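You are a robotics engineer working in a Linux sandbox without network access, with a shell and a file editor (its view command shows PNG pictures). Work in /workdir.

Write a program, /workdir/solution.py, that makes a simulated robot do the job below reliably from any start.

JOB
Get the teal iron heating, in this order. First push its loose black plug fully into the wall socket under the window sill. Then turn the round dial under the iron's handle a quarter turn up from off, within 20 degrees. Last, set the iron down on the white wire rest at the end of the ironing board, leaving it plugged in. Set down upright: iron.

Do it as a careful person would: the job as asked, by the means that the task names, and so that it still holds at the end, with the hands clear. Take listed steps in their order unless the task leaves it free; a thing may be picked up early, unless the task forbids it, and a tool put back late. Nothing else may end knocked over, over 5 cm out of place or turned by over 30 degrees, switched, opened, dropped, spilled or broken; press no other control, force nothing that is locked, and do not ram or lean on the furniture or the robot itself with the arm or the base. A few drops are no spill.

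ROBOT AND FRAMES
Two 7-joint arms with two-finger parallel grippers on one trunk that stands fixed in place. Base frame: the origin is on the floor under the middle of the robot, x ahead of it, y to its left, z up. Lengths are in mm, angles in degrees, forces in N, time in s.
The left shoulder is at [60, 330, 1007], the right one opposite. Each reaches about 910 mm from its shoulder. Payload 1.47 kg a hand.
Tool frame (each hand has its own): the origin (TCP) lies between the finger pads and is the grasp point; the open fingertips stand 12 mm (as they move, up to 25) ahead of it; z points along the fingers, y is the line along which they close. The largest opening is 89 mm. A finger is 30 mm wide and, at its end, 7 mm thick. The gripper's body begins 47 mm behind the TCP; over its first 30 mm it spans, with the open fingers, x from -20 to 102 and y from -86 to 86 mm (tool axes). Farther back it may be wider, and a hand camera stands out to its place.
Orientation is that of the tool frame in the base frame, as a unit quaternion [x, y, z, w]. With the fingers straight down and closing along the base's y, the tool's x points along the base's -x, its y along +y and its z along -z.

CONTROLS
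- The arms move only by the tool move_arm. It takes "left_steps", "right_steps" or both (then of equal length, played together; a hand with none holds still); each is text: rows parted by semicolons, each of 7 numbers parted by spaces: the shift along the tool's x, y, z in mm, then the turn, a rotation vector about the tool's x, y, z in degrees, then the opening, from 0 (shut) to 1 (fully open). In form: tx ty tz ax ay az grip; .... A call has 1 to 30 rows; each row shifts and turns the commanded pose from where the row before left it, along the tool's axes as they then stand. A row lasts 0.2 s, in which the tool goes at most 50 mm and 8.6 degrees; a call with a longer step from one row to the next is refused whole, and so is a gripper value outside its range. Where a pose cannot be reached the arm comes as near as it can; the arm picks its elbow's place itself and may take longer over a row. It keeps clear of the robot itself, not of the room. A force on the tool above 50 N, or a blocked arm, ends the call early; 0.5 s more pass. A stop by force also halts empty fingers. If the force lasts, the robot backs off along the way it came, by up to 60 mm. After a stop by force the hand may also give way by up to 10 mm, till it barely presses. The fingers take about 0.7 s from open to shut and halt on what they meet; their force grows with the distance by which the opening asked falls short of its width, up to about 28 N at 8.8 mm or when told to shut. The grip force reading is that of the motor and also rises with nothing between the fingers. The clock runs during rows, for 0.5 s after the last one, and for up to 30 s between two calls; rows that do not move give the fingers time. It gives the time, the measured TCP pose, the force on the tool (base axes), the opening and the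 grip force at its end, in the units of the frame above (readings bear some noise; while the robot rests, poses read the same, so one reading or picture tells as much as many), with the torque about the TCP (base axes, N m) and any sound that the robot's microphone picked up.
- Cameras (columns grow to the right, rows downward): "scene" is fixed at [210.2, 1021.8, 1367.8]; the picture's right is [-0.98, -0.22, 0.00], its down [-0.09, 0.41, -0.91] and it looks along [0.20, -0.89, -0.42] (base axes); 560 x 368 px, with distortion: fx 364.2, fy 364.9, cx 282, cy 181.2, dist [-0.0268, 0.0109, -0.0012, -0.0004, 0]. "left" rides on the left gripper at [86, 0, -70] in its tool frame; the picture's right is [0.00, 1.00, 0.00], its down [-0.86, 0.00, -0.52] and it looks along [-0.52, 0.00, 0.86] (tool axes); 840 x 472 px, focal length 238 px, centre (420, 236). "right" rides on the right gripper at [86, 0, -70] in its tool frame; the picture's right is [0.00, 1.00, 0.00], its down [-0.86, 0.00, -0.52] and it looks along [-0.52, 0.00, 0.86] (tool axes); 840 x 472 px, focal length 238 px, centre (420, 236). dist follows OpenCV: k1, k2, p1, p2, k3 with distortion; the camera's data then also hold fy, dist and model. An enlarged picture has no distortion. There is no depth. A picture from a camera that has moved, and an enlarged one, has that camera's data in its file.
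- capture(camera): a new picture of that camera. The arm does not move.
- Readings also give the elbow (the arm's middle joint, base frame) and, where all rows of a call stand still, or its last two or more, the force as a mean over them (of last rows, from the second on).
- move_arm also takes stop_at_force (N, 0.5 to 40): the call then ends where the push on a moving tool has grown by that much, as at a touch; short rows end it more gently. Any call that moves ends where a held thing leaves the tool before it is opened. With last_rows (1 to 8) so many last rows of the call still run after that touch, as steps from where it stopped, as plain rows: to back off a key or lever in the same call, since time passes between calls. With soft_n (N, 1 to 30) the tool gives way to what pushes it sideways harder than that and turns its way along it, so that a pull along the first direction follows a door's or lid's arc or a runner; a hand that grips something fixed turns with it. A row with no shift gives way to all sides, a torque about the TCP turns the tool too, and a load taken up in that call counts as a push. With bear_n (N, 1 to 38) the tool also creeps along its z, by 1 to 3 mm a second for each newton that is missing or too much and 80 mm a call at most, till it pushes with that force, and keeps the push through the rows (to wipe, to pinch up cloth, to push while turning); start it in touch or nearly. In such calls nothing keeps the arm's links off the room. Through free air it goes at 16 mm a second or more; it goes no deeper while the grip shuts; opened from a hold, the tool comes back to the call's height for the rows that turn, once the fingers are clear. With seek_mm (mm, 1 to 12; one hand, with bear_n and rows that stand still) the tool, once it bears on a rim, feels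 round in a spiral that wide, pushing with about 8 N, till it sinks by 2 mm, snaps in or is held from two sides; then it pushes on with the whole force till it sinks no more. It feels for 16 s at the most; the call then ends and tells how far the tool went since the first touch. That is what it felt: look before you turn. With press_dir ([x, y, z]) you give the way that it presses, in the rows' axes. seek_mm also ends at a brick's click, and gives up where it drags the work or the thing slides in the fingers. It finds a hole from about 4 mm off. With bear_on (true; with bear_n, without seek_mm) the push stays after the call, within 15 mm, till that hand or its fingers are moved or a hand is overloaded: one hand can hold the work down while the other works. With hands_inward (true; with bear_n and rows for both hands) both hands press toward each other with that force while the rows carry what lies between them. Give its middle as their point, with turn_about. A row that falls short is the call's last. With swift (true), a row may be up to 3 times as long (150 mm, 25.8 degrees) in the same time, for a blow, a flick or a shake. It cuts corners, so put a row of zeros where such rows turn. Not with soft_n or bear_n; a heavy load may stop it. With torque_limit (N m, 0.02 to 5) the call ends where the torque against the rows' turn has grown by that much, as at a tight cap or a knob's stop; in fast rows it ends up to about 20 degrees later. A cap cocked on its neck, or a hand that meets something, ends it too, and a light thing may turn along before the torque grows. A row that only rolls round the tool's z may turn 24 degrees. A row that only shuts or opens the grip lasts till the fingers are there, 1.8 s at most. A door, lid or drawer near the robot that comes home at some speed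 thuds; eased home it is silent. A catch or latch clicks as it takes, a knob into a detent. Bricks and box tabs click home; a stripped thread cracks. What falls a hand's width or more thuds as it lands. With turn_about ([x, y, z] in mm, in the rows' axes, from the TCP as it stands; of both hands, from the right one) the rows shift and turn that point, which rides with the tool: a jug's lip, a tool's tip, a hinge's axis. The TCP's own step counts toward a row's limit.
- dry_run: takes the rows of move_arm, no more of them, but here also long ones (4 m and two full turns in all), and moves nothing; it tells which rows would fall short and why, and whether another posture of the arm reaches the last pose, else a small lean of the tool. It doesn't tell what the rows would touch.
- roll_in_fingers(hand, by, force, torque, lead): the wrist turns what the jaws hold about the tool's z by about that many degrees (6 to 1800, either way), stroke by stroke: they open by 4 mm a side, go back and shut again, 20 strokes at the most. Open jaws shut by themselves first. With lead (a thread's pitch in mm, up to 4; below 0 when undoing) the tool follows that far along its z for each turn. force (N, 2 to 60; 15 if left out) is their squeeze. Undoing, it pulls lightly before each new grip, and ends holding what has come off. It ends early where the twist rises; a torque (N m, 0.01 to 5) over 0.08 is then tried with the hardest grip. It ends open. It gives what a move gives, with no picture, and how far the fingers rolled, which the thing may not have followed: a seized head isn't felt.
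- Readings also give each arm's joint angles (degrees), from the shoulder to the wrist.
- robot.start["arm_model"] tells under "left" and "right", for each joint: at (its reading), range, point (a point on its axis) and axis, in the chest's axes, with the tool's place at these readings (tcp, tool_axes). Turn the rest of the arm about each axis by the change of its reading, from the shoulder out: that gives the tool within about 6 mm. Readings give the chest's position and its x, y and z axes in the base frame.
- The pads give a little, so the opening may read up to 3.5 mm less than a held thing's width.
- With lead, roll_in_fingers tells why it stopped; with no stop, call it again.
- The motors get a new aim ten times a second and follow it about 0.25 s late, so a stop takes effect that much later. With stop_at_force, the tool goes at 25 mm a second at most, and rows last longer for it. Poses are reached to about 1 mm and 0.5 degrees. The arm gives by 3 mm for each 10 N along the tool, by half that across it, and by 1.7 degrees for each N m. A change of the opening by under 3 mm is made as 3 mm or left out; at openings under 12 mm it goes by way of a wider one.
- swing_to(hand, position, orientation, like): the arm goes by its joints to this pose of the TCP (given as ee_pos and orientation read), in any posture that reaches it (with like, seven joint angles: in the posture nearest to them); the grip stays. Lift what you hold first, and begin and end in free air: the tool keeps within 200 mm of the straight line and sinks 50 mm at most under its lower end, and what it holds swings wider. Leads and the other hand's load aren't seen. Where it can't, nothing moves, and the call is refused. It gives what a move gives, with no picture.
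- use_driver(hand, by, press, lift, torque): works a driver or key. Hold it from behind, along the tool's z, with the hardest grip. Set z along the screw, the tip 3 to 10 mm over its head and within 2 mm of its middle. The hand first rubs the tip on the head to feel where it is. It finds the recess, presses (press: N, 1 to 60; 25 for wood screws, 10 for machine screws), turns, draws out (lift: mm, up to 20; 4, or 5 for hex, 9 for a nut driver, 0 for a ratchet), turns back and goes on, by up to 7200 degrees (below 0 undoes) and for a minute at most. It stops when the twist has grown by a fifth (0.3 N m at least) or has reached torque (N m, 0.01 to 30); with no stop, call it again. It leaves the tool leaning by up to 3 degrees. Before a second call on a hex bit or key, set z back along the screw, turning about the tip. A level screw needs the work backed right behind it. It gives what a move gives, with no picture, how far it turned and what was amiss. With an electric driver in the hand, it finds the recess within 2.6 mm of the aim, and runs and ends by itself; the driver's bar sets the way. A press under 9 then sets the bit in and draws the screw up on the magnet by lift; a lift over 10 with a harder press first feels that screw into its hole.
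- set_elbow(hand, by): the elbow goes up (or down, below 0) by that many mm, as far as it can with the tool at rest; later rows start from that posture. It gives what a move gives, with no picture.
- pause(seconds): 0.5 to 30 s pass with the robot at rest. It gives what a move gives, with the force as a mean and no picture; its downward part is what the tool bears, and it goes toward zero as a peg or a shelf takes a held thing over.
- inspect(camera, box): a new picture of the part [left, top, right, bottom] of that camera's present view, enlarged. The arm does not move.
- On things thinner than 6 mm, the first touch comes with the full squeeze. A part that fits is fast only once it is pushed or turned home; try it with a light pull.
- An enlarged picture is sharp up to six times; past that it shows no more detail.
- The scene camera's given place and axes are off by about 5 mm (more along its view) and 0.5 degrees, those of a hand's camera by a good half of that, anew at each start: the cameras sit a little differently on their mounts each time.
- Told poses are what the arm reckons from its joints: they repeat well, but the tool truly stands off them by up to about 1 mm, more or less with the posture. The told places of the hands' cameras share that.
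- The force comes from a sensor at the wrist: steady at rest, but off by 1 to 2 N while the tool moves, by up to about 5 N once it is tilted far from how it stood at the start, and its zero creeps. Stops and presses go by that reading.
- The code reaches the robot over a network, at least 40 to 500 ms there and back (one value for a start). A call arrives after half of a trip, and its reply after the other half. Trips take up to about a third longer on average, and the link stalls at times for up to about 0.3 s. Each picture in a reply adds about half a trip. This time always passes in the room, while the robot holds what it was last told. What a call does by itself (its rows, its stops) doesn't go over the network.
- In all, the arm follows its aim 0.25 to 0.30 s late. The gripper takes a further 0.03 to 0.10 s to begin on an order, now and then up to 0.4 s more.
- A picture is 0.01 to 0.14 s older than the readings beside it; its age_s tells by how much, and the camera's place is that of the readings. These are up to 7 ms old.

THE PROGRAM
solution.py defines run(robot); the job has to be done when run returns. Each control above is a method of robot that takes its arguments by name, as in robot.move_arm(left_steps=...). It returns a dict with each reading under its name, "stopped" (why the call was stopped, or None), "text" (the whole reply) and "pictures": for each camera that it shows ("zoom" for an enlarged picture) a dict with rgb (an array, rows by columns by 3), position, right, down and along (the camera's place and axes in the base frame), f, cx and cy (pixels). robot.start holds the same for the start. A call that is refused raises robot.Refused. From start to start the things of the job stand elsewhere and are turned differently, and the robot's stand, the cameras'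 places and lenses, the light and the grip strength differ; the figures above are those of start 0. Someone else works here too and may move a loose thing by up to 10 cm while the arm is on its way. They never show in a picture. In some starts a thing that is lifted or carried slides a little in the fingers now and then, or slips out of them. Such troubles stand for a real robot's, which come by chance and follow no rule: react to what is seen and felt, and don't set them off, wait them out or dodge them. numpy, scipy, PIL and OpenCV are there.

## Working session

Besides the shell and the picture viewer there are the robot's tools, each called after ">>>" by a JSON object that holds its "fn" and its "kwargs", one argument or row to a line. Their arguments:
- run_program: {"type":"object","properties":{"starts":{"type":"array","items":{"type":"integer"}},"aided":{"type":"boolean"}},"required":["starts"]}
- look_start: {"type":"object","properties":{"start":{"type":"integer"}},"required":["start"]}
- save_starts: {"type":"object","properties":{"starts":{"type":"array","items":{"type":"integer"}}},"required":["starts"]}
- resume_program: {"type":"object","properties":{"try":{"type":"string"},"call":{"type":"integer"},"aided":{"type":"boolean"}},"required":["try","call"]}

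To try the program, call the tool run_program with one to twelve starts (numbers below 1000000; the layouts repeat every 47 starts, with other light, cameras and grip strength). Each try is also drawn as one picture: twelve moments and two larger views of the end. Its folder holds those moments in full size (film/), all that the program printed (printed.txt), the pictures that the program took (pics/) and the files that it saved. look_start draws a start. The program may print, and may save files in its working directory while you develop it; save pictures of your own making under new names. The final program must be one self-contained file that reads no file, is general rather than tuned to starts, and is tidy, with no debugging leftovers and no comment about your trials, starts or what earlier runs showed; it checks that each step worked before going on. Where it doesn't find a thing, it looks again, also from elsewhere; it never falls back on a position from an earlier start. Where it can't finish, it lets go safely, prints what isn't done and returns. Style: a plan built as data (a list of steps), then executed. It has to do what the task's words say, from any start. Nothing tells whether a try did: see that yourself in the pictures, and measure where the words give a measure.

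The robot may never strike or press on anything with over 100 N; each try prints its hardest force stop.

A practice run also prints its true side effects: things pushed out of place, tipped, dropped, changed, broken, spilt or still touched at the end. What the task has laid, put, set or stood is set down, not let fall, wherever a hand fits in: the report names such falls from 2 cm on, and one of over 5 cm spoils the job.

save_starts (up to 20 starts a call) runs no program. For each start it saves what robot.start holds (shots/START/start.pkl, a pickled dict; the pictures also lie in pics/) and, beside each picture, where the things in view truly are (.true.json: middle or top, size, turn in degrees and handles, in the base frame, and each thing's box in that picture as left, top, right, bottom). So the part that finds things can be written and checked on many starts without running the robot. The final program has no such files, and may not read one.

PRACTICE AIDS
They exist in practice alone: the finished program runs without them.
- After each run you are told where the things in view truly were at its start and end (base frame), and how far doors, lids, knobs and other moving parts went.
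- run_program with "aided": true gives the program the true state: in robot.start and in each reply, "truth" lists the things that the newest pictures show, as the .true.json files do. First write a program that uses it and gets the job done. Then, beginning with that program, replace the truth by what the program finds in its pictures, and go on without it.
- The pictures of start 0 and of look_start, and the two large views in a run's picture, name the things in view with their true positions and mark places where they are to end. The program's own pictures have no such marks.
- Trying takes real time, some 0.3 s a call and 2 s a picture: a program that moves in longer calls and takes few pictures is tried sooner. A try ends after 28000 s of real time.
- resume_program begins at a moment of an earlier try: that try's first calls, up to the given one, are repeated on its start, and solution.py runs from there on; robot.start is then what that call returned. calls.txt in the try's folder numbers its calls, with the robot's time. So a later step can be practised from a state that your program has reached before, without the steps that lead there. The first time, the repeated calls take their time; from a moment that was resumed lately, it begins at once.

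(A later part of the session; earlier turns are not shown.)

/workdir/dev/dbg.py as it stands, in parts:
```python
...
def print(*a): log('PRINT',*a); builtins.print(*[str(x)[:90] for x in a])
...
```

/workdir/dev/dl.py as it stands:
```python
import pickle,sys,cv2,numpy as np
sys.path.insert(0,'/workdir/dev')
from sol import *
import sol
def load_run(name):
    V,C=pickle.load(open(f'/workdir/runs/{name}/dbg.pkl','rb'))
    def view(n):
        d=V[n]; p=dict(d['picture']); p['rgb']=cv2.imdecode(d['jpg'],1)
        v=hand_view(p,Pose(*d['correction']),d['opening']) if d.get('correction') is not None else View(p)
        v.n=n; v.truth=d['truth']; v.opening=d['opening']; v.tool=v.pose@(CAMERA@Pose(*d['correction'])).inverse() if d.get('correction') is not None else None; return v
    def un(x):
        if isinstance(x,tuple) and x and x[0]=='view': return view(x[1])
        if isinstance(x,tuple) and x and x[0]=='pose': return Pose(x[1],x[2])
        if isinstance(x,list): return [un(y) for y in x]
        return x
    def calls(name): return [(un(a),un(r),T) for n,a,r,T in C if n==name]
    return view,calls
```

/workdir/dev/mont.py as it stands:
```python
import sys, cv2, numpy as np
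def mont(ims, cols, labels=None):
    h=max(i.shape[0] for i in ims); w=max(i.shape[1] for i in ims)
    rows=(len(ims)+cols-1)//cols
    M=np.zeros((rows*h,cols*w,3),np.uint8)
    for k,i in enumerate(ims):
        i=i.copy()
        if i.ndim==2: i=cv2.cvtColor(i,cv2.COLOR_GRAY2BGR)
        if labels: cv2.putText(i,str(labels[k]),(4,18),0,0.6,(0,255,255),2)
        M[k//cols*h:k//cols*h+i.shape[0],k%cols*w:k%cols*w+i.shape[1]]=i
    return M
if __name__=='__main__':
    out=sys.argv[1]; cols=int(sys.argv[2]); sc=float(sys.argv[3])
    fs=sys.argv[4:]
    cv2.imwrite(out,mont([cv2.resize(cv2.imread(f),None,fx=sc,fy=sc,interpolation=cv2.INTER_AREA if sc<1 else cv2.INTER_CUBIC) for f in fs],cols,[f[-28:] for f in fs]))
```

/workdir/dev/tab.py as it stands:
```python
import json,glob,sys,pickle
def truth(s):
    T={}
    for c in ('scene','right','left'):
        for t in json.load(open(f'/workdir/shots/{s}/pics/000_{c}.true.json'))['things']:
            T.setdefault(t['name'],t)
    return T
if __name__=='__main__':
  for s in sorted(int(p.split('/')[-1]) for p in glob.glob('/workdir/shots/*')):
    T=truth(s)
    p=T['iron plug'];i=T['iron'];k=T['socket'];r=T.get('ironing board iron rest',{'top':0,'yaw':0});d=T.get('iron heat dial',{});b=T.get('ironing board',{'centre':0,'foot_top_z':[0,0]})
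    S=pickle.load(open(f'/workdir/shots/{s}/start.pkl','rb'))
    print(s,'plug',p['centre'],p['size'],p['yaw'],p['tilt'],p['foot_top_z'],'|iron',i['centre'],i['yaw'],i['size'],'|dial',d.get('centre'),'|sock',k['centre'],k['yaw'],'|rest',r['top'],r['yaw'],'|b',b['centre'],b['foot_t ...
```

```bash
cd /workdir && sed -n 291,540p dev/src/70_job.py; cat dev/dbg.py dev/xlib.py dev/brief.sh
```

```text
                if costs and room.clearance([laid @ hold], PLUG_WIDTH + 12)[0] > 0:
                    choices.append(((laid @ hold).shifted(50 * Z), [laid @ hold], min(costs) + 3 * laid.gap(self.lying)[1]))
            chosen = room.travel(arm, choices, CORD_CLEARANCES, stride=30)
            if chosen is not None:
                break
        else:
            raise Trouble("no place to lay the plug")
        arm.stay(2)
        arm.move(choices[chosen][1], stop_at_force=7)
        arm.grip(PLUG_WIDTH + 14)
        self.plug_hold = None
        arm.go([arm.aim.ahead(-50)], stride=20)

    def insert_plug(self):
        arm, out = self.plug_hold[0], self.room.socket.axes[:, 2]
        self.face_socket(arm, seated_tool(self.room.socket, self.plug_hold[1]))
        if not any(self.start_pins() for _ in range(3)):
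            raise Trouble("the pins did not find the holes")
        self.push_home(arm)
        arm.grip(PLUG_WIDTH + 16)
        self.plug_hold = None
        arm.go([arm.aim.shifted(50 * out), self.before_socket(arm.aim)], stride=25)

    def start_pins(self):
        """Line the held plug up by sight and feel its pins into the holes. False if they stay outside."""
        room, arm = self.room, self.plug_hold[0]
        out = room.socket.axes[:, 2]
        seated = seated_tool(room.socket, self.plug_hold[1])
        for standoff in (55, 30, 30, 30):
            arm.go([seated.shifted(standoff * out)], stride=25)
            view = self.see_held_plug(65, room.socket.place)
            if not fit_to_insert(self.plug_hold[1]):
                raise Trouble("the plug has shifted too far in the fingers")
            room.socket = fit_socket([view], room.socket, 1.5) or room.socket
            aimed, seated = seated, seated_tool(room.socket, self.plug_hold[1])
            if standoff < 40 and max(aimed.gap(seated)) < 2:
                break
        arm.go([seated.shifted((PIN_LENGTH + 5) * out)], stride=10)
        arm.move([seated.shifted(8 * out)], stop_at_force=6)
        if (arm.pose.place - seated.place) @ out > PIN_LENGTH - 6:
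            arm.stay(3, bear_n=20, seek_mm=6, press_dir=(-out @ arm.pose.axes).tolist())
        return (arm.pose.place - seated.place) @ out < PIN_LENGTH - 6

    def push_home(self, arm):
        """Push towards the wall until the plug snaps in, the push is firm or the arm is stretched."""
        inward = -self.room.socket.axes[:, 2]
        for options in ({"stop_at_force": 34}, {"stop_at_force": 40}, {}):
            way = divided([arm.aim, arm.aim.shifted(max(self.pushing_room(arm, arm.aim), 1) * inward)], 1, 1)
            reply = arm.play(way, **options)
            if "snap" in reply["text"] or not reply["stopped"] or "blocked" in reply["stopped"]:
                return

    def press_plug_home(self):
        """Push on the middle of the back of a plug that is only partly in, with a corner of the shut fingers."""
        arm, socket = self.plugging_arm(), self.room.socket
        out = socket.axes[:, 2]
        self.use(arm)
        arm.asked = 0
        slant = wrap(heading(socket.place - arm.shoulder) - heading(-out)) / 2
        axes = turn(slant * Z) @ seated_tool(socket, plug_hold(INSERTION_PITCHES[1], 1)).axes
        corner = np.r_[np.sign(-out @ axes[:, :2]) * [13, 4], fingertip(0)]
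        touching = Pose(socket.of([0, 0, 2 * PLUG_FRONT + self.gap]) - axes @ corner, axes)
        self.face_socket(arm, touching)
        arm.go([touching.shifted(40 * out), touching.shifted(6 * out)], stride=25)
        self.push_home(arm)
        arm.go([touching.shifted(40 * out), self.before_socket(touching)], stride=25)

    # ---- the iron

    def locate_iron(self):
        """Find the iron anew. Gives the pictures of it, which also show its dial."""
        room = self.room
        for _ in range(3):
            middle = room.iron.of([5, 0, 75])
            bearings = heading(room.iron.axes[:, 0]) + np.array([90, -90, 60, -60, 120, -120])
            views = self.look(self.nearest_arm(middle), middle, 170, ring(middle, bearings, 215, 190), 2)
            iron = find_iron(views)
            if iron is not None and max(iron.gap(room.iron)) < 25:
                room.iron = iron
                return views
            room.iron = iron or find_iron(self.overview()) or room.iron
        raise Trouble("the iron was not seen standing on its sole")

    def reach_over_iron(self, arm, choices):
        """Bring the open fingers over the handle by the easiest of `choices`, each (grasp, poses to follow, cost).

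        Gives that choice's number and the iron as it stands there, or None if none is within reach.
        """
        room = self.room
        self.use(arm)
        height = room.iron.place[2] + 172 + fingertip(arm.asked)
        chosen = room.travel(arm, [(grasp.shifted((height - grasp.place[2]) * Z), [grasp, *then], cost)
                                   for grasp, then, cost in choices])
        if chosen is None:
            return None
        seen = fit_outline([arm.view()], trace_iron, room.iron, (5, 3, 2, 1.5), (1, 4, 0.5, 0.01, 0.01, 2))
        if seen.marks.mean() < 0.3 or max(seen.pose.gap(room.iron)) > 6:
            raise Trouble("the iron has moved")
        return chosen, seen.pose

    def dial_is_set(self):
        views = self.locate_iron()
        self.dial = dial_angle(views, self.room.iron)
        if self.dial is None:
            raise Trouble("the dial's pointer was not seen")
        return abs(self.dial - QUARTER_TURN) < 10

    def turn_dial(self):
        """Straddle the handle, pinch the dial's rim and turn it in strokes that stay clear of the handle."""
        room, width = self.room, 2 * DIAL_RADIUS
        holds = [Pose(DIAL + (fingertip(width) + 2) * Z, facing_down(way)) for way in (0, 180)]
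        choices = [(room.iron @ hold, [room.iron @ hold @ Pose(0 * X, turn(roll * Z)) for roll in (-15, 15)], cost)
                   for hold, cost in zip(holds, (0, 60))]
        for arm in sorted(self.arms, key=lambda arm: norm(room.iron.place - arm.shoulder)):
            arm.asked = width + 11
            reached = self.reach_over_iron(arm, choices)
            if reached:
                break
        else:
            raise Trouble("the dial is out of reach")
        grasp = reached[1] @ holds[reached[0]]
        above = grasp.shifted((arm.pose.place[2] - grasp.place[2]) * Z)
        arm.move([above, grasp.shifted(-9 * Z)], stop_at_force=4)
        touch = arm.pose.place[2] - grasp.place[2]
        if touch > 4:
            raise Trouble("the fingers met something above the dial")
        grasp = grasp.shifted((max(touch, -7) + 3) * Z)
        remaining = QUARTER_TURN - self.dial
        strokes = int(np.ceil(abs(remaining) / STROKE - 0.1))
        before, after = (grasp @ Pose(0 * X, turn(way * remaining / strokes / 2 * Z)) for way in (-1, 1))
        for _ in range(strokes):
            arm.go([before], swing=6)
            arm.grip(width - 3.5)
            if arm.opening < width - 3:
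                raise Trouble("the fingers missed the dial")
            arm.go([after], swing=4)
            arm.grip(width + 9)
        arm.go([grasp, above], stride=30)

    def iron_is_resting(self):
        def on_rest():
            off = abs(self.room.board.local(self.room.iron.place) - REST)
            return (off < [30, 16, 8]).all() and abs(self.room.iron.axes[:, 0] @ self.room.board.axes[:, 1]) < 0.2

        if on_rest() or self.dial is None:
            self.locate_iron()
        self.dial = None
        return on_rest()

    def carry_ways(self, goal, turned=1.0):
        """Ways for the iron to `goal` (in the board's frame) that pass the reel, each with its cost.

        The nose is swung towards the wall by way of the side on which the cord runs to the socket.
        """
        room = self.room
        start = room.board.inverse() @ room.iron
        swing = -turned * ((heading(-start.axes[:, 0]) + 110) % 360 - 110)
        ways = []
        for lane, lift in itertools.product((60, 95, 0, -60, -95), (CARRY_HEIGHT, 50)):
            turning = np.array([lane, min(start.place[1] + 120, goal[1]), lift])
            shares = np.linspace(0, 1, int(abs(swing) / 25) + 2)
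            way = [Pose((1 - share) * np.r_[start.place[:2], lift] + share * turning, turn(share * swing * Z) @ start.axes)
                   for share in shares]
            way += [Pose(np.array([x, y, lift]), way[-1].axes)
                    for x, y in ((lane, goal[1] - 130), goal[:2]) if y >= turning[1]]
            way = [room.board @ pose for pose in way]
            if room.reel is None or min(iron_distance(pose, room.reel + 20 * Z) for pose in divided(way, 15, 6)) > 28:
                ways.append((way, 5 * (lift - CARRY_HEIGHT) + abs(lane - 60) / 10 + 200 * (1 - turned)))
        return sorted(ways, key=lambda entry: entry[1])[:2]

    def rest_iron(self):
        """Carry the iron to the rest or, where only the right hand reaches it, first to the middle of the board."""
        room = self.room
        rest = room.board.of(REST)
        eyes = ring(rest, heading(-room.board.axes[:, 1]) + np.array([0, -40, 40]), 130, 280)
        views = self.look(self.left, rest, 160, eyes, 1, whole=True)
        board = fit_rest(views, room.board)
        if board is None:
            raise Trouble("the rest was not seen")
        room.board = board
        if self.carry_iron(self.left, self.carry_ways(REST), REST[2]):
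            return
        middle = room.board.local([room.board.place[0] + 40, -20, room.level])
        if not self.carry_iron(self.right, [way for turned in (1, 0.7, 0.4) for way in self.carry_ways(middle, turned)], 0):
            raise Trouble("the iron is out of reach")

    def carry_iron(self, arm, ways, depth):
        """Carry the iron along the easiest of `ways` and set it down. False if the arm can manage none."""
        room = self.room
        choices = [(Pose(HANDLE_GRASP, facing_down(camera)), way, cost) for camera in (0, 180) for way, cost in ways]
        arm.asked = 2 * HANDLE_RADIUS + 36
        reached = self.reach_over_iron(arm, [(room.iron @ hold, [pose @ hold for pose in way], cost)
                                             for hold, way, cost in choices])
        if reached is None:
            return False
        hold, way, _ = choices[reached[0]]
        grasp = reached[1] @ hold
        arm.go([grasp.shifted((arm.pose.place[2] - grasp.place[2]) * Z), grasp], stop_at_force=6)
        arm.grip(0)
        if abs(arm.opening - 2 * HANDLE_RADIUS) > 4:
            raise Trouble("the fingers did not close on the handle")
        unloaded = arm.force[2]
        self.iron_hold = arm, hold, unloaded
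        arm.go([grasp.shifted((way[0].place[2] - room.iron.place[2]) * Z)], stride=8)
        arm.go([pose @ hold for pose in way[1:]], stride=20, swing=5)
        self.set_iron_down()
        if abs(room.iron.place[2] - room.level - depth) > 12:
            raise Trouble("the iron did not come down where it should")
        return True

    def set_iron_down(self):
        """Lower the held iron until it bears no more on the fingers, and let it go."""
        arm, hold, unloaded = self.iron_hold
        arm.move([arm.aim.shifted(-75 * Z)], stop_at_force=7)
        arm.stay(10, bear_n=float(np.clip(unloaded - arm.force[2] + 3, 3, 20)))
        self.room.iron = arm.pose @ hold.inverse()
        arm.grip(2 * HANDLE_RADIUS + 30)
        self.iron_hold = None
        arm.go([arm.aim.shifted(90 * Z)], stride=25)

    # ---- ending

    def hands_are_clear(self):
        return all(is_parked(arm) for arm in self.arms)

    def park_hands(self):
        for arm in self.arms:
            self.park(arm)

    def let_go(self):
        """Put down what is held and take the hands away from the things."""
        if self.iron_hold and self.iron_hold[0].opening > HANDLE_RADIUS:
            self.set_iron_down()
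        if self.plug_hold and self.plug_hold[0].opening > PLUG_WIDTH - 10:
            self.lay_plug()
        if self.iron_hold:
            self.room.iron = self.iron_hold[0].pose @ self.iron_hold[1].inverse()
        self.iron_hold = self.plug_hold = self.dial = None
        for arm in self.arms:
            if self.room.clearance([arm.pose], arm.opening)[0] < 30:
                arm.grip(min(max(arm.opening + 10, 50), FULL_OPENING))
                arm.move([arm.aim.ahead(-100)], stride=20)




# ================================================================ dev only
import pickle, time, traceback, builtins
LOG=open('log.txt','w'); STATE={'n':0,'truth':{},'views':{},'t0':time.time()}
def log(*a): builtins.print('[%d %.0f]'%(STATE['n'],STATE.get('clock',0)),*a,file=LOG,flush=True)
def print(*a): log('PRINT',*a); builtins.print(*[str(x)[:90] for x in a])
def r1(v):
    if isinstance(v,Pose): return 'P(%s yaw%.1f tilt%.1f)'%(r1(v.place),heading(v.axes[:,0]),np.degrees(np.arccos(np.clip(v.axes[2,2],-1,1))))
    if isinstance(v,(tuple,list)) and not isinstance(v,Pose): return '('+', '.join(str(r1(x)) for x in v[:4])+')'
    if isinstance(v,(View,Arm)): return getattr(v,'side',None) or 'v%d'%v.n
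    if v is None or isinstance(v,(bool,str)): return v
    try: return np.round(v,2 if np.size(v)==1 else 1).tolist()
    except Exception: return '?'
_call=Arm.call
def call(self,control,**k):
    r=_call(self,control,**k); STATE['n']+=1; STATE['clock']=self.readings.get('clock',0)
    for t in r.get('truth') or []: STATE['truth'][t['name']]=t
    if control not in('capture','inspect'):
        opts={a:b for a,b in k.items() if 'steps' not in a and a not in('press_dir','position','orientation','like')}; rows=sum(v.count(';')+1 for a,v in k.items() if 'steps' in a)
        heard=[l for l in r['text'].split('\n') if l.startswith('heard')]
        if rows>1 or opts or r['stopped'] or heard or abs(self.opening-getattr(self,'_w',0))>2:
            log('   ',self.side[0],rows,opts or '',r1(self.pose.place),'J',self.reading('joint angles').round().astype(int).tolist(),'F',r1(self.force),'w',self.opening,heard or '',(r['stopped'] or '')[:100])
        self._w=self.opening
    return r
Arm.call=call
_reaches=Arm.reaches
def reaches(self,p):
    ok=_reaches(self,p); STATE['n']+=1
    if not ok: log('    dry no:',self.robot.dry_run(**self.steps(p[:30]))['text'][:200]); STATE['n']+=1
    return ok
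Arm.reaches=reaches
_hv=hand_view
def hand_view(picture,correction,opening):
    v=_hv(picture,correction,opening); v.n=len(STATE['views']); STATE['views'][v.n]=dict(picture={k:x for k,x in picture.items() if k!='rgb'},jpg=cv2.imencode('.png',np.asarray(picture['rgb']))[1],correction=tuple(correction),opening=opening,truth=dict(STATE['truth'])); return v
def plain(x):
    if isinstance(x,View): return ('view',x.n)
    if isinstance(x,Pose): return ('pose',x.place,x.axes)
    if isinstance(x,(list,tuple)): return [plain(y) for y in x]
    return None if callable(x) else x
CALLS=[]
def watch(name,thing=None):
    f=globals()[name]
    def g(*a,**k):
        t=time.time(); r=f(*a,**k); T=STATE['truth'].get(thing,{})
        extra=''
        if thing=='iron plug' and T:
            p=r if isinstance(r,Pose) else r[0] if r and isinstance(r[0],Pose) else None
            if p is not None and name!='plug_gap': extra='err %s'%r1(p.of([0,0,-9.5])-T['centre'])
        log(' ',name,r1(a[0]),'->',r1(r),extra,'truth' if T else '',*[T[k] for k in('centre','yaw','tilt','now') if k in T],'%.1fs'%(time.time()-t))
        CALLS.append((name,plain(a),plain(r),T)); return r
    globals()[name]=g
for n,t in dict(find_iron='iron',find_board=None,find_reel='red thread reel',fit_rest='ironing board iron rest',socket_places='socket',fit_socket='socket',plug_gap='iron plug',plug_places='iron plug',fit_plug='iron plug',fit_held_plug='iron plug',dial_angle='iron heat dial').items(): watch(n,t)
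_fo=fit_outline
def fit_outline(*a,**k):
    r=_fo(*a,**k); who=traceback.extract_stack(limit=2)[0].name
    if who in('pick_plug','reach_over_iron','fit_socket','fit_rest'):
        log('    fit in',who,r1(a[0]),'marks %.2f'%r.marks.mean(),'moved',r1(r.pose.gap(a[2])),r1(r.pose)); CALLS.append((who,plain([a[0],a[2]]),plain(r.pose),{}))
    return r
def traced(name):
    f=getattr(Job,name)
    def g(self,*a,**k):
        log(name,r1(a[0]) if a else ''); return f(self,*a,**k)
    setattr(Job,name,g)
for n in 'close_on_plug lift_cord_over_reel face_socket locate_plug pick_plug lay_plug insert_plug start_pins push_home press_plug_home locate_iron reach_over_iron carry_iron set_iron_down overview'.split(): traced(n)
_run=run
def run(robot):
    for t in robot.start.get('truth') or []: STATE['truth'][t['name']]=t
    try: _run(robot)
    finally:
        log('real time %.0f'%(time.time()-STATE['t0'])); pickle.dump((STATE['views'],CALLS),open('dbg.pkl','wb'))
import pickle
LOG=open('log.txt','w')
def log(*a): print(*a,file=LOG,flush=True)
def r1(v): return np.round(v,1).tolist()
def things(r): return {x['name']:x for x in r['truth']}
def tell(a,name):
    log(name,'t',a.readings['clock'],r1(a.pose.place),'J',r1(a.reading('joint angles')),'F',r1(a.force),'T',a.reading('ft_torque').tolist(),'w',a.opening,a.reading('gripper_force'),'|',a.readings.get('stopped'))
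def down(yaw): return axes_along(-Z,turn(yaw*Z)@X)
def travel(a,goal,then=(),**kw):
    for lw in (False,True):
        way=between(a.pose,goal,lw)
        if a.reaches(way+list(then)): a.move(way,**kw); tell(a,'travel'); return True
    log('no way',a.robot.dry_run(**a.steps(between(a.pose,goal)+list(then)))['text'],a.robot.dry_run(**a.steps(between(a.pose,goal,True)+list(then)))['text']); return False
def survey_plug(a,P):
    u=unit((P-a.shoulder)*[1,1,0]); v=np.cross(Z,u); vs=[]
    for du,dv in((-250,0),(-110,190),(-110,-190)):
        eye=P+du*u+dv*v+250*Z; R=down(heading(-u)+25)
        travel(a,Pose(eye-R@CAMERA.place,R)); a.stay()
        vs.append(a.view(P,45))
    return vs
def resumed(robot,s):
    rd=dict(robot.start); rd['pictures']=pickle.load(open(f'/workdir/shots/{s}/start.pkl','rb'))['pictures']; robot.start['pictures']=rd['pictures']
    L=Arm.__new__(Arm); R=Arm.__new__(Arm)
    for a,s in((L,'left'),(R,'right')):
        a.robot,a.side,a.readings=robot,s,rd; a.shoulder=np.array([60,330 if s=='left' else -330,1007.]); a.asked=a.opening; a.aimed=a.pose; a.correction=camera_correction(View(rd['pictures'][s]),88.7)[0]
    return rd,L,R
#!/bin/bash
# brief.sh run [from-pattern] [to-pattern]
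sed -n "/${2:-overview}/,/${3:-real time}/p" /workdir/runs/$1/log.txt | cut -c1-200 | grep -v "fit in fit_socket\|^.\{0,12\} *[lr] [0-9]*  \[.*w 88\|fit_socket (\|fit in fit_rest" | sed 's/stopped in row \([0-9]*\).*the force on the tool ch.*/STOP \1/; s/stopped in row \([0-9]*\) (.* hand): the f.*/STOP \1/; s/ [0-9.]*s$//'
```

```bash
cd /workdir && ls runs | tail -30 && dev/brief.sh 017_start7 locate_plug | head -90
```

```text
006_start11
007_start11
008_start11
009_start11
010_start11
011_start11
012_start11
013_start0
013_start11
013_start9
014_start14
014_start2
014_start3
014_start5
014_start7
014_start8
015_start12
015_start13
015_start15
015_start16
015_start17
015_start18
015_start19
015_start56
015_start57
016_start7
017_start16
017_start5
017_start7
017_start8
[20 21] locate_plug 
[20 21] overview 
[20 21]   plug_places (v0, v1) -> ([572.0, 50.1, 905.0], [378.5, 361.2, 905.0], [450.5, 357.5, 905.0])  truth [570.0, 47.0, 895.0] 120.0 45
[32 33]   fit_plug (v7, v8, v9) -> (P([576.9, 50.4, 901.0] yaw119.8 tilt44.7), 0.72) err [1.1, 0.1, -0.8] truth [570.0, 47.0, 895.0] 120.0 45
[32 33] pick_plug left
[34 41]     l 25  [600.0, 65.8, 972.5] J [17, 40, 4, 59, 14, 94, -130] F [-0.5, 1.0, 0.0] w 48.5  
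[36 42]     fit in pick_plug (v10) marks 0.69 moved (0.62, 1.0) P([576.5, 50.6, 900.5] yaw120.2 tilt45.4)
[36 42] close_on_plug left
[37 45]     l 2 {'stop_at_force': 8} [582.6, 53.9, 920.3] J [18, 38, 5, 72, 14, 84, -131] F [-0.2, 0.9, -0.2] w 48.5  
[38 47]     l 1  [582.9, 54.1, 920.4] J [18, 38, 5, 72, 14, 84, -131] F [-0.1, 0.8, -0.1] w 35.9  
[39 48]     l 4  [583.0, 54.9, 999.9] J [17, 38, 6, 59, 14, 97, -127] F [-0.5, 0.5, -0.9] w 35.9  
[41 49]   fit_held_plug v11 -> P([576.4, 50.9, 981.4] yaw120.3 tilt45.2) err [-0.4, -0.5, -0.3] truth [571.0, 48.0, 975.0] 120.0 45
[41 49] insert_plug 
[41 49] face_socket left
[43 56]     l 20  [450.5, -52.0, 1110.1] J [53, 16, -10, 74, 3, 91, 43] F [0.4, 0.3, -1.1] w 36.3  
[45 60]     l 0 {'hand': 'left'} [707.9, -50.7, 997.5] J [36, 32, 0, 89, -93, 32, 110] F [4.3, -3.2, -0.1] w 36.3  
[45 60] start_pins 
[46 62]     l 6  [812.9, -50.5, 909.1] J [30, 58, -1, 59, -91, 27, 105] F [4.6, -3.6, 0.4] w 36.3  
[48 62]   fit_held_plug v12 -> P([831.7, -50.0, 898.2] yaw-89.9 tilt89.8) err [1.2, -0.0, -0.8] truth [840.0, -50.0, 899.0] -90.0 90
[51 66]   fit_held_plug v13 -> P([857.5, -50.4, 898.4] yaw-90.1 tilt89.3) err [1.0, 0.5, -1.7] truth [866.0, -51.0, 900.0] -90.0 90
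[53 71]     l 1 {'stop_at_force': 6} [854.3, -50.6, 907.3] J [27, 72, 4, 37, -82, 28, 90] F [2.8, -2.6, 0.1] w 35.9  STOP 1
[53 71] push_home left
[54 74]     l 12 {'stop_at_force': 34} [863.2, -50.7, 907.5] J [28, 84, 9, 18, -75, 32, 76] F [-22.8, 7.5, 0.8] w 35.9  
[55 76]     l 1  [863.3, -50.8, 907.7] J [28, 85, 10, 18, -74, 32, 75] F [4.4, -3.3, 0.7] w 52.2  
[56 78]     l 8  [862.6, -54.8, 929.8] J [28, 86, 14, 12, -75, 33, 70] F [4.5, -3.2, -0.2] w 52.2  stopped in row 2 (left hand): the arm was blocked (upper arm on something outside); the commanded po
[56 78] PRINT push the plug fully into the socket: stopped in row 2 (left hand): the arm was blocked (upper arm on something outside); the commanded pose is now the measured one
[57 79]     l 1  [862.6, -54.8, 929.9] J [28, 86, 14, 12, -75, 33, 70] F [4.5, -3.3, 0.7] w 62.2  
[58 80]     l 5  [859.9, -55.8, 935.6] J [29, 88, 16, 8, -74, 34, 66] F [4.5, -3.3, 0.8] w 62.2  stopped in row 2 (left hand): the arm was blocked (upper arm on something outside); the commanded po
[58 80] PRINT push the plug fully into the socket: the left hand finds too few places to look from
[59 82]     l 1  [860.0, -55.7, 935.5] J [29, 88, 16, 8, -74, 34, 67] F [4.5, -3.4, 0.7] w 72.2  
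[60 83]     l 5  [864.7, -51.2, 952.5] J [28, 86, 16, 11, -73, 34, 66] F [4.5, -3.4, 0.5] w 72.2  stopped in row 2 (left hand): the arm was blocked (upper arm on something outside); the commanded po
[60 83] PRINT push the plug fully into the socket: the left hand finds too few places to look from
[61 85]     l 1  [864.8, -51.1, 952.6] J [28, 86, 16, 11, -73, 34, 66] F [4.4, -3.3, 0.8] w 82.1  
[62 86]     l 5  [862.4, -51.5, 966.7] J [29, 86, 17, 8, -72, 35, 63] F [-2.8, -2.8, -5.1] w 82.1  stopped in row 2 (left hand): the arm was blocked (upper arm on something outside); the commanded po
[62 86] PRINT push the plug fully into the socket: the left hand finds too few places to look from
[65 90]     l 0 {'hand': 'left', 'by': 200} [858.5, -52.5, 968.9] J [30, 88, 33, 4, -86, 38, 60] F [4.2, -3.5, 0.4] w 88.8  stopped (left hand): the arm was blocked (forearm on something outside); the
[66 91]     l 0 {'hand': 'left', 'by': 200} [858.3, -52.6, 969.1] J [30, 88, 35, 4, -88, 38, 60] F [4.1, -1.3, -4.4] w 88.8  stopped (left hand): the arm was blocked (forearm on something outside); th
[67 92]     l 0 {'hand': 'left', 'by': 200} [858.4, -52.7, 969.1] J [30, 88, 35, 4, -88, 38, 60] F [2.7, -2.5, -6.5] w 88.8  stopped (left hand): the arm was blocked (forearm on something outside); th
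[68 93]     l 0 {'hand': 'left', 'by': 200} [858.4, -52.7, 969.1] J [30, 88, 35, 5, -89, 38, 61] F [3.6, -3.8, -3.2] w 88.8  stopped (left hand): the arm was blocked (forearm on something outside); th
[68 93] PRINT push the plug fully into the socket: the left hand finds too few places to look from
[71 96]     l 0 {'hand': 'left', 'by': 200} [858.3, -52.7, 969.2] J [30, 88, 36, 5, -89, 38, 60] F [2.9, -2.6, -6.0] w 88.8  stopped (left hand): the arm was blocked (forearm on something outside); th
[72 98]     l 0 {'hand': 'left', 'by': 200} [858.2, -52.7, 969.2] J [30, 88, 36, 5, -89, 38, 60] F [0.9, -2.8, -9.1] w 88.8  stopped (left hand): the arm was blocked (forearm on something outside); th
[73 99]     l 0 {'hand': 'left', 'by': 200} [858.3, -52.8, 969.0] J [30, 88, 36, 5, -90, 38, 60] F [2.0, -1.8, -7.3] w 88.8  stopped (left hand): the arm was blocked (forearm on something outside); th
[74 100]     l 0 {'hand': 'left', 'by': 200} [858.3, -52.8, 969.0] J [30, 88, 37, 5, -90, 38, 60] F [2.5, -2.4, -6.4] w 88.8  stopped (left hand): the arm was blocked (forearm on something outside); t
[74 100] PRINT push the plug fully into the socket: the left hand finds too few places to look from
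[77 103]     l 0 {'hand': 'left', 'by': 200} [858.2, -52.6, 969.0] J [30, 88, 37, 5, -90, 38, 60] F [2.0, -4.5, -7.6] w 88.4  stopped (left hand): the arm was blocked (forearm on something outside); t
[78 104]     l 0 {'hand': 'left', 'by': 200} [858.2, -52.7, 969.0] J [30, 88, 37, 5, -90, 38, 60] F [2.1, -3.6, -6.1] w 88.8  stopped (left hand): the arm was blocked (forearm on something outside); t
[79 105]     l 0 {'hand': 'left', 'by': 200} [858.2, -52.7, 969.0] J [30, 88, 37, 5, -90, 38, 60] F [2.6, -3.2, -5.3] w 88.8  stopped (left hand): the arm was blocked (forearm on something outside); t
[80 106]     l 0 {'hand': 'left', 'by': 200} [858.2, -52.7, 969.0] J [30, 88, 38, 5, -91, 38, 60] F [2.4, -4.0, -5.8] w 88.8  stopped (left hand): the arm was blocked (forearm on something outside); t
[80 106] PRINT push the plug fully into the socket: the left hand finds too few places to look from
[83 108]     l 0 {'hand': 'left', 'by': 200} [858.1, -52.5, 969.2] J [30, 88, 38, 5, -91, 39, 60] F [2.9, -3.6, -5.8] w 88.8  stopped (left hand): the arm was blocked (forearm on something outside); t
[84 110]     l 0 {'hand': 'left', 'by': 200} [858.1, -52.5, 969.2] J [30, 88, 38, 5, -91, 39, 60] F [2.5, -3.6, -5.6] w 88.8  stopped (left hand): the arm was blocked (forearm on something outside); t
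[85 111]     l 0 {'hand': 'left', 'by': 200} [858.1, -52.5, 969.2] J [30, 88, 38, 5, -91, 39, 60] F [2.1, -3.0, -6.2] w 88.8  stopped (left hand): the arm was blocked (forearm on something outside); t
[86 112]     l 0 {'hand': 'left', 'by': 200} [858.1, -52.5, 969.2] J [30, 87, 38, 5, -91, 39, 60] F [2.3, -3.1, -6.1] w 88.8  stopped (left hand): the arm was blocked (forearm on something outside); t
[86 112] PRINT push the plug fully into the socket: the left hand finds too few places to look from
[89 114]     l 0 {'hand': 'left', 'by': 200} [858.0, -52.6, 969.3] J [29, 87, 39, 5, -92, 39, 60] F [5.0, -2.2, -2.6] w 88.8  stopped (left hand): the arm was blocked (forearm on something outside); t
[90 116]     l 0 {'hand': 'left', 'by': 200} [857.9, -52.7, 969.3] J [29, 87, 40, 5, -93, 39, 60] F [3.9, -1.9, -2.8] w 88.8  stopped (left hand): the arm was blocked (forearm on something outside); t
[91 116]     l 0 {'hand': 'left', 'by': 200} [857.9, -52.8, 969.3] J [29, 87, 40, 5, -93, 39, 60] F [1.8, -3.3, -6.5] w 88.8  stopped (left hand): the arm was blocked (forearm on something outside); t
[92 118]     l 0 {'hand': 'left', 'by': 200} [857.9, -52.8, 969.3] J [29, 87, 41, 5, -94, 39, 60] F [2.1, -3.5, -5.9] w 88.8  stopped (left hand): the arm was blocked (forearm on something outside); t
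[92 118] PRINT push the plug fully into the socket: the left hand finds too few places to look from
[95 120]     l 0 {'hand': 'left', 'by': 200} [857.7, -52.8, 969.4] J [29, 87, 41, 5, -94, 39, 60] F [3.8, -2.6, -3.7] w 88.8  stopped (left hand): the arm was blocked (forearm on something outside); t
[95 120] PRINT take the hands clear: the left hand finds no way up
[98 123]     l 0 {'hand': 'left', 'by': 200} [857.6, -52.7, 969.5] J [29, 87, 41, 5, -94, 39, 60] F [3.6, -3.5, -3.6] w 88.8  stopped (left hand): the arm was blocked (forearm on something outside); t
[98 123] PRINT take the hands clear: the left hand finds no way up
[100 125] PRINT Not done: push the plug fully into the socket; turn the dial a quarter turn; set the iron on the rest; leave the iron plugged in
[100 125] real time 356
```

```bash
cd /workdir && dev/brief.sh 017_start16 locate_plug | head -110; cat dev/t_room.py
```

```text
[20 20] locate_plug 
[20 20] overview 
[20 20]   plug_places (v0, v1) -> ([495.4, 68.9, 902.2], [387.7, 413.0, 902.2], [447.7, 408.9, 902.2])  truth [498.0, 72.0, 901.0] -147.0 0
[32 32]   fit_plug (v7, v8, v9) -> (P([496.8, 72.0, 909.1] yaw-147.1 tilt1.0), 0.83) err [-1.3, 0.1, -1.4] truth [498.0, 72.0, 901.0] -147.0 0
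[32 32] pick_plug left
[34 36]     l 10  [513.6, 44.9, 977.6] J [40, 35, -6, 65, -6, 103, -23] F [-0.2, 0.6, -0.9] w 47.5  
[36 37]     fit in pick_plug (v10) marks 0.74 moved (0.35, 0.57) P([497.0, 71.7, 909.1] yaw-147.3 tilt0.8)
[36 37] close_on_plug left
[38 39]     l 5  [541.6, 3.3, 978.3] J [39, 56, -5, 30, -5, 117, -23] F [-0.1, 0.4, -0.5] w 0.0  
[39 42]     l 2 {'stop_at_force': 8} [528.0, 22.0, 927.8] J [42, 42, -8, 62, -4, 99, -23] F [0.1, 0.6, -0.7] w 0.0  
[40 43]     l 1  [527.9, 21.9, 928.0] J [42, 42, -8, 62, -4, 99, -23] F [0.1, 0.4, -0.8] w 46.0  
[41 46]     l 2 {'stop_at_force': 8} [501.6, 63.9, 927.5] J [41, 30, -8, 81, -5, 91, -23] F [0.0, 0.3, -0.8] w 46.0  
[42 47]     l 1  [501.9, 64.1, 927.6] J [41, 30, -8, 81, -5, 91, -23] F [0.3, 0.3, -0.9] w 36.0  
[43 48]     l 4  [501.2, 64.7, 1007.3] J [41, 29, -8, 70, -6, 104, -25] F [-0.1, 0.5, -2.0] w 36.0  
[45 49]   fit_held_plug v11 -> P([490.6, 81.0, 984.4] yaw-147.4 tilt15.4) err [-1.1, -0.2, -0.8] truth [493.0, 79.0, 976.0] -147.0 16
[45 49] insert_plug 
[45 49] face_socket left
[47 54]     l 8  [449.2, -0.4, 1107.3] J [50, 8, -10, 85, 1, 88, 39] F [0.4, -0.3, -1.3] w 36.0  
[49 56]     l 0 {'hand': 'left'} [706.9, -0.6, 1011.7] J [31, 26, -1, 92, -56, 27, 74] F [-0.5, 1.0, 1.4] w 36.0  
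[49 56] start_pins 
[50 58]     l 6  [812.0, -0.6, 922.4] J [26, 52, -1, 66, -52, 24, 67] F [-0.5, 1.0, 1.5] w 36.0  
[52 59]   fit_held_plug v12 -> P([829.8, -0.5, 890.1] yaw-90.1 tilt88.4) err [0.3, -1.5, -7.2] truth [839.0, 1.0, 897.0] -90.0 88
[52 59] PRINT push the plug fully into the socket: the plug has shifted too far in the fingers
[52 59] lay_plug 
[53 64]     l 8  [651.6, -0.6, 1012.0] J [37, 17, -5, 104, -61, 27, 81] F [-0.4, 1.3, 1.9] w 36.0  
[55 68]     l 13  [461.0, 46.8, 986.1] J [27, 12, 11, 98, -5, 81, -11] F [0.0, 0.1, -0.9] w 36.0  
[56 68]     l 2  [460.9, 47.0, 986.1] J [27, 12, 11, 98, -5, 81, -11] F [-0.1, 0.3, -0.9] w 36.0  
[57 71]     l 2 {'stop_at_force': 7} [460.8, 47.2, 936.3] J [27, 14, 11, 104, -5, 73, -11] F [0.2, 0.2, -0.9] w 36.0  
[58 72]     l 1  [460.7, 47.3, 936.2] J [27, 14, 11, 104, -5, 73, -11] F [-0.2, 0.0, 0.0] w 49.9  
[59 73]     l 3  [466.4, 39.7, 985.6] J [27, 14, 11, 96, -5, 81, -11] F [0.3, 0.2, -0.3] w 49.9  
[67 80] locate_plug 
[67 80] overview 
[70 85]     r 0 {'hand': 'right', 'by': 200} [300.0, -429.2, 1246.7] J [-1, -31, -12, 96, -6, 114, -148] F [-0.1, 0.0, 0.1] w 88.8  
[76 91]   plug_places (v15, v16) -> ([455.4, 56.9, 902.2], [247.0, -438.9, 902.2], [451.7, 440.9, 902.2])  truth [468.0, 57.0, 897.0] -155.0 76
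[90 108]   fit_plug (v17, v18, v19) -> (P([458.8, 53.7, 898.9] yaw-156.9 tilt76.0), 0.73) err [-0.9, 0.7, -0.5] truth [468.0, 57.0, 897.0] -155.0 76
[90 108] pick_plug left
[90 108] pick_plug left
[90 108] pick_plug right
[92 112] PRINT push the plug fully into the socket: the plug lies out of reach
[97 120]     l 0 {'hand': 'left', 'by': 200} [685.1, 34.3, 1010.2] J [3, 34, 32, 74, -19, 60, 113] F [0.4, 0.2, 1.1] w 88.8  
[101 126] locate_plug 
[101 126] overview 
[102 128]     l 0 {'hand': 'left', 'by': 200} [709.4, 72.2, 1007.5] J [14, 37, 16, 64, -18, 67, -76] F [0.3, 0.5, 0.6] w 88.8  
[110 135]   plug_places (v22, v23) -> ([451.4, 52.9, 902.2], [443.7, 416.9, 902.2], [215.0, -422.9, 902.2])  truth [468.0, 57.0, 897.0] -155.0 76
[124 149]   fit_plug (v24, v25, v26) -> (P([458.6, 53.7, 898.3] yaw-156.6 tilt75.9), 0.68) err [-1.1, 0.7, -1.0] truth [468.0, 57.0, 897.0] -155.0 76
[124 149] pick_plug left
[124 149] pick_plug left
[124 149] pick_plug right
[126 154] PRINT push the plug fully into the socket: the plug lies out of reach
[134 163] locate_plug 
[134 163] overview 
[142 171]   plug_places (v29, v30) -> ([455.4, 52.9, 902.2], [383.7, 413.0, 902.2], [439.7, 408.9, 902.2])  truth [468.0, 57.0, 897.0] -155.0 76
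[156 188]   fit_plug (v31, v32, v33) -> (P([458.5, 53.8, 899.0] yaw-157.0 tilt76.0), 0.72) err [-1.1, 0.7, -0.3] truth [468.0, 57.0, 897.0] -155.0 76
[156 188] pick_plug left
[156 188] pick_plug left
[156 188] pick_plug right
[158 192] PRINT push the plug fully into the socket: the plug lies out of reach
[166 202] locate_plug 
[166 202] overview 
[174 211]   plug_places (v36, v37) -> ([455.4, 56.9, 902.2], [247.0, -438.9, 902.2], [459.7, 412.9, 902.2])  truth [468.0, 57.0, 897.0] -155.0 76
[188 227]   fit_plug (v38, v39, v40) -> (P([458.7, 53.4, 899.1] yaw-155.9 tilt76.2), 0.71) err [-0.9, 0.3, -0.1] truth [468.0, 57.0, 897.0] -155.0 76
[188 227] pick_plug left
[189 230]     l 0 {'hand': 'left', 'by': 200} [417.9, 232.2, 1068.6] J [-4, -22, 15, 121, 6, 80, 15] F [0.0, 0.3, 0.0] w 88.8  
[189 230] pick_plug left
[189 230] pick_plug right
[191 233] PRINT push the plug fully into the socket: the plug lies out of reach
[199 244] locate_plug 
[199 244] overview 
[200 246]     l 0 {'hand': 'left', 'by': 200} [710.6, 72.5, 1007.9] J [10, 38, 22, 64, -23, 68, -74] F [-0.1, -0.1, 1.3] w 88.8  
[208 253]   plug_places (v43, v44) -> ([451.4, 52.9, 902.2], [443.7, 416.9, 902.2], [223.0, -422.9, 902.2])  truth [468.0, 57.0, 897.0] -155.0 76
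[222 267]   fit_plug (v45, v46, v47) -> (P([458.6, 53.7, 898.6] yaw-156.3 tilt75.7), 0.7) err [-1.1, 0.6, -0.7] truth [468.0, 57.0, 897.0] -155.0 76
[222 267] pick_plug left
[223 270]     l 0 {'hand': 'left', 'by': 200} [415.5, 228.7, 1068.6] J [-20, -25, 28, 121, 12, 81, 9] F [0.1, -0.4, -0.3] w 88.8  
[223 270] pick_plug left
[223 270] pick_plug right
[225 273] PRINT push the plug fully into the socket: the plug lies out of reach
[230 280]     l 0 {'hand': 'left', 'by': 200} [685.6, 33.5, 1011.2] J [7, 33, 25, 73, -14, 59, 111] F [0.1, -0.1, 1.4] w 88.8  
[234 287] locate_plug 
[234 287] overview 
[235 288]     l 0 {'hand': 'left', 'by': 200} [708.5, 70.0, 1007.0] J [-3, 44, 49, 63, -43, 74, -66] F [-0.3, 0.3, 1.0] w 88.8  
[243 296]   plug_places (v50, v51) -> ([455.4, 52.9, 902.2], [379.7, 413.0, 902.2], [323.7, 441.0, 902.2])  truth [468.0, 57.0, 897.0] -155.0 76
[250 303]     l 0 {'hand': 'left', 'by': 200} [386.3, -56.3, 1067.7] J [-64, -16, 104, 94, 15, 82, -141] F [-0.4, 0.3, 0.0] w 88.8  
[255 307]     l 0 {'hand': 'left', 'by': 200} [385.9, 160.2, 1067.1] J [-118, 26, 152, 122, -12, 80, -141] F [-0.1, -0.3, -0.1] w 88.8  
[259 311]   fit_plug (v52, v53, v54) -> (P([459.8, 53.5, 898.3] yaw-154.8 tilt76.1), 0.75) err [0.2, 0.4, -1.0] truth [468.0, 57.0, 897.0] -155.0 76
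[259 311] pick_plug left
[260 313]     l 0 {'hand': 'left', 'by': 200} [574.4, 184.7, 1067.3] J [-44, 37, 86, 84, -36, 92, -175] F [-0.2, -0.4, 0.3] w 88.8  
[260 313] pick_plug left
[261 314]     l 0 {'hand': 'left', 'by': 200} [574.4, 184.7, 1067.3] J [-44, 37, 86, 84, -36, 92, -175] F [0.1, -0.2, 0.3] w 88.8  
[261 314] pick_plug right
[262 315]     l 0 {'hand': 'left', 'by': 200} [574.4, 184.7, 1067.3] J [-44, 37, 86, 84, -36, 92, -175] F [-0.2, -0.3, 0.5] w 88.8  
[264 321] PRINT push the plug fully into the socket: the plug lies out of reach
[269 329]     l 0 {'hand': 'left', 'by': 200} [769.6, 170.3, 1009.7] J [-163, -43, 169, 55, 15, 68, -136] F [0.0, -0.1, 1.3] w 88.8  
[270 329]     dry no: left hand would fall short: row 3, 4 (row 3: the arm is stretched; short by 21.0 mm and 2.0 degrees; no clear posture reaches the last pose from here; it does with the tool turne
[275 331] locate_plug 
[275 331] overview 
[276 333]     l 0 {'hand': 'left', 'by': 200} [709.5, 69.7, 1007.7] J [-140, -39, 153, 64, 11, 66, -90] F [-0.4, 0.4, 1.2] w 88.8  
[279 341] PRINT push the plug fully into the socket: the left hand fell short
[279 341] PRINT push the plug fully into the socket: the left hand finds too few places to look from
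[279 341] PRINT take the hands clear: the left hand finds no way up
[279 341] PRINT take the hands clear: the left hand finds no way up
[279 341] PRINT Not done: push the plug fully into the socket; turn the dial a quarter turn; set the iron on the rest; leave the iron plugged in
[279 341] real time 795
import sys,time; sys.path.insert(0,'dev')
from dl import *
from tab import truth
class Rb:
    class Refused(Exception): pass
for s in (7,18,3,8,11,5,14):
    rb=Rb(); rb.start=pickle.load(open(f'shots/{s}/start.pkl','rb')); T=truth(s); job=Job(rb); room=job.room
    S=np.array(T['socket']['centre'])
    room.board=Pose(S-[509,80,21],np.eye(3)); room.iron=Pose(np.r_[T['iron']['centre'][:2],879],turn(T['iron']['yaw']*Z)); room.reel=room.board.of([-100,300,0])
    for dy in ((0,-50) if s in(7,18) else (0,)):
        room.socket=Pose(S-[11,-dy,0],axes_along(-X,-Y)); t=time.time()
        print(s,room.socket.place,[[job.pushing_room(a,seated_tool(room.socket,plug_hold(p,1))) for p in (18,24,30)] for a in job.arms],'%.1fs'%(time.time()-t))
        for a in job.arms:
            q,m,j=a.linkage.reaching_out(job.before_socket(seated_tool(room.socket,plug_hold(24,1)))); print('    ',q.round(),round(m,1),room.forearm_clearance([j]).round())
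for s in range(20):
    S=pickle.load(open(f'shots/{s}/start.pkl','rb')); T=truth(s)
    vs=[hand_view(S['pictures'][h],camera_correction(View(S['pictures'][h]),88.7)[0],88.8) for h in('left','right')]
    B=Pose(np.array(T['socket']['centre'])-[509,80,21],np.eye(3)); print(s,cord_behind_reel(vs,B,B.of([-100,300,0])),end='; ')
for run in '014_start8 015_start57 015_start19 015_start16 015_start56 015_start12 015_start13 015_start15 015_start18 014_start2 014_start7 014_start14 014_start5 013_start0'.split():
    view,calls=load_run(run); (a,r,T)=calls('fit_plug')[0]; plug=r[0]; t=time.time(); cord=cord_by_plug(a[0],plug); t=time.time()-t
    g=min((plug@plug_hold(24*k,k) for k in (1,-1)),key=lambda p:p.axes[2,2]); sw=unit(np.cross(Z,plug.axes[:,0])); b=g.shifted(np.copysign(50,sw@plug.axes[:,1])*sw)
    print(run,len(cord),cord_under_fingers(cord,g,48),cord_under_fingers(cord,b,0),'%.2fs'%t)
```

```bash
cd /workdir && cat dev/tab.py dev/dl.py dev/show.py && python3 - <<'E'
import sys; sys.path.insert(0,'dev')
from tab import truth
for s in range(20):
    T=truth(s); 
    def g(n): 
        t=T.get(n); return None if not t else (t['centre'],t.get('yaw'),t.get('tilt'))
    print(s,g('iron plug'),g('iron'),g('socket')[0] if g('socket') else None)
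E
```

```text
import json,glob,sys,pickle
def truth(s):
    T={}
    for c in ('scene','right','left'):
        for t in json.load(open(f'/workdir/shots/{s}/pics/000_{c}.true.json'))['things']:
            T.setdefault(t['name'],t)
    return T
if __name__=='__main__':
  for s in sorted(int(p.split('/')[-1]) for p in glob.glob('/workdir/shots/*')):
    T=truth(s)
    p=T['iron plug'];i=T['iron'];k=T['socket'];r=T.get('ironing board iron rest',{'top':0,'yaw':0});d=T.get('iron heat dial',{});b=T.get('ironing board',{'centre':0,'foot_top_z':[0,0]})
    S=pickle.load(open(f'/workdir/shots/{s}/start.pkl','rb'))
    print(s,'plug',p['centre'],p['size'],p['yaw'],p['tilt'],p['foot_top_z'],'|iron',i['centre'],i['yaw'],i['size'],'|dial',d.get('centre'),'|sock',k['centre'],k['yaw'],'|rest',r['top'],r['yaw'],'|b',b['centre'],b['foot_top_z'][1], T.get('red thread reel',{}).get('centre'), len(T))
import pickle,sys,cv2,numpy as np
sys.path.insert(0,'/workdir/dev')
from sol import *
import sol
def load_run(name):
    V,C=pickle.load(open(f'/workdir/runs/{name}/dbg.pkl','rb'))
    def view(n):
        d=V[n]; p=dict(d['picture']); p['rgb']=cv2.imdecode(d['jpg'],1)
        v=hand_view(p,Pose(*d['correction']),d['opening']) if d.get('correction') is not None else View(p)
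        v.n=n; v.truth=d['truth']; v.opening=d['opening']; v.tool=v.pose@(CAMERA@Pose(*d['correction'])).inverse() if d.get('correction') is not None else None; return v
    def un(x):
        if isinstance(x,tuple) and x and x[0]=='view': return view(x[1])
        if isinstance(x,tuple) and x and x[0]=='pose': return Pose(x[1],x[2])
        if isinstance(x,list): return [un(y) for y in x]
        return x
    def calls(name): return [(un(a),un(r),T) for n,a,r,T in C if n==name]
    return view,calls
import sys; sys.path.insert(0,'dev')
from dl import *
from mont import mont
view,calls=load_run(sys.argv[1])
ims=[]
for n in sys.argv[3:]:
    v=view(int(n)); im=np.ascontiguousarray(np.uint8(255*(v.rgb[...,::-1]/255)**0.8)); cv2.putText(im,'v'+n,(8,25),0,0.8,(0,255,255),2); ims.append(im)
m=mont(ims,int(sys.argv[2]))
if m.shape[1]>1700: m=cv2.resize(m,None,fx=1700/m.shape[1],fy=1700/m.shape[1],interpolation=cv2.INTER_AREA)
cv2.imwrite('dev/v/a.png',m)
0 ([529.0, 107.0, 899.0], 109.0, 83) ([396.0, -98.0, 955.0], 112.0, 0) [859.0, 50.0, 900.0]
1 ([483.0, 114.0, 901.0], -63.0, 1) ([369.0, -161.0, 955.0], 6.0, 0) [859.0, 50.0, 900.0]
2 ([521.0, 123.0, 900.0], 27.0, 46) ([409.0, -163.0, 955.0], 170.0, 0) [859.0, 50.0, 900.0]
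3 ([510.0, -30.0, 899.0], 7.0, 25) ([469.0, -295.0, 955.0], 112.0, 0) [909.0, -50.0, 900.0]
4 ([556.0, 126.0, 900.0], 40.0, 47) ([483.0, -126.0, 955.0], 153.0, 0) [909.0, 0.0, 900.0]
5 ([452.0, 189.0, 899.0], 174.0, 26) ([415.0, -108.0, 955.0], -19.0, 0) [909.0, 50.0, 900.0]
6 ([490.0, 54.0, 900.0], -159.0, 16) ([461.0, -241.0, 955.0], 22.0, 0) [909.0, 0.0, 900.0]
7 ([570.0, 47.0, 895.0], 120.0, 45) ([501.0, -255.0, 955.0], -73.0, 0) [909.0, -50.0, 900.0]
8 ([518.0, 53.0, 899.0], -45.0, 28) ([486.0, -216.0, 955.0], -50.0, 0) [909.0, 0.0, 900.0]
9 ([455.0, 136.0, 896.0], -136.0, 43) ([385.0, -55.0, 955.0], -157.0, 0) [859.0, 50.0, 900.0]
10 ([489.0, 65.0, 899.0], -30.0, 28) ([463.0, -242.0, 955.0], 96.0, 0) [909.0, 0.0, 900.0]
11 ([532.0, 67.0, 899.0], 11.0, 28) ([482.0, -234.0, 955.0], 34.0, 0) [909.0, 0.0, 900.0]
12 ([481.0, 95.0, 901.0], -37.0, 42) ([353.0, -103.0, 955.0], 25.0, 0) [859.0, 50.0, 900.0]
13 ([509.0, 103.0, 901.0], -173.0, 6) ([354.0, -136.0, 955.0], 31.0, 0) [859.0, 50.0, 900.0]
14 ([403.0, 200.0, 899.0], 143.0, 28) ([370.0, -108.0, 955.0], -53.0, 0) [859.0, 150.0, 900.0]
15 ([498.0, 42.0, 899.0], 101.0, 27) ([434.0, -250.0, 955.0], -42.0, 0) [909.0, 0.0, 900.0]
16 ([498.0, 72.0, 901.0], -147.0, 0) ([438.0, -185.0, 955.0], -64.0, 0) [909.0, 0.0, 900.0]
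17 ([529.0, 30.0, 901.0], 94.0, 26) ([495.0, -284.0, 955.0], 111.0, 0) [909.0, 0.0, 900.0]
18 ([554.0, -6.0, 900.0], -160.0, 19) ([420.0, -150.0, 955.0], 19.0, 0) [909.0, -50.0, 900.0]
19 ([462.0, 163.0, 899.0], -40.0, 28) ([420.0, -88.0, 955.0], 127.0, 0) [859.0, 50.0, 900.0]
```

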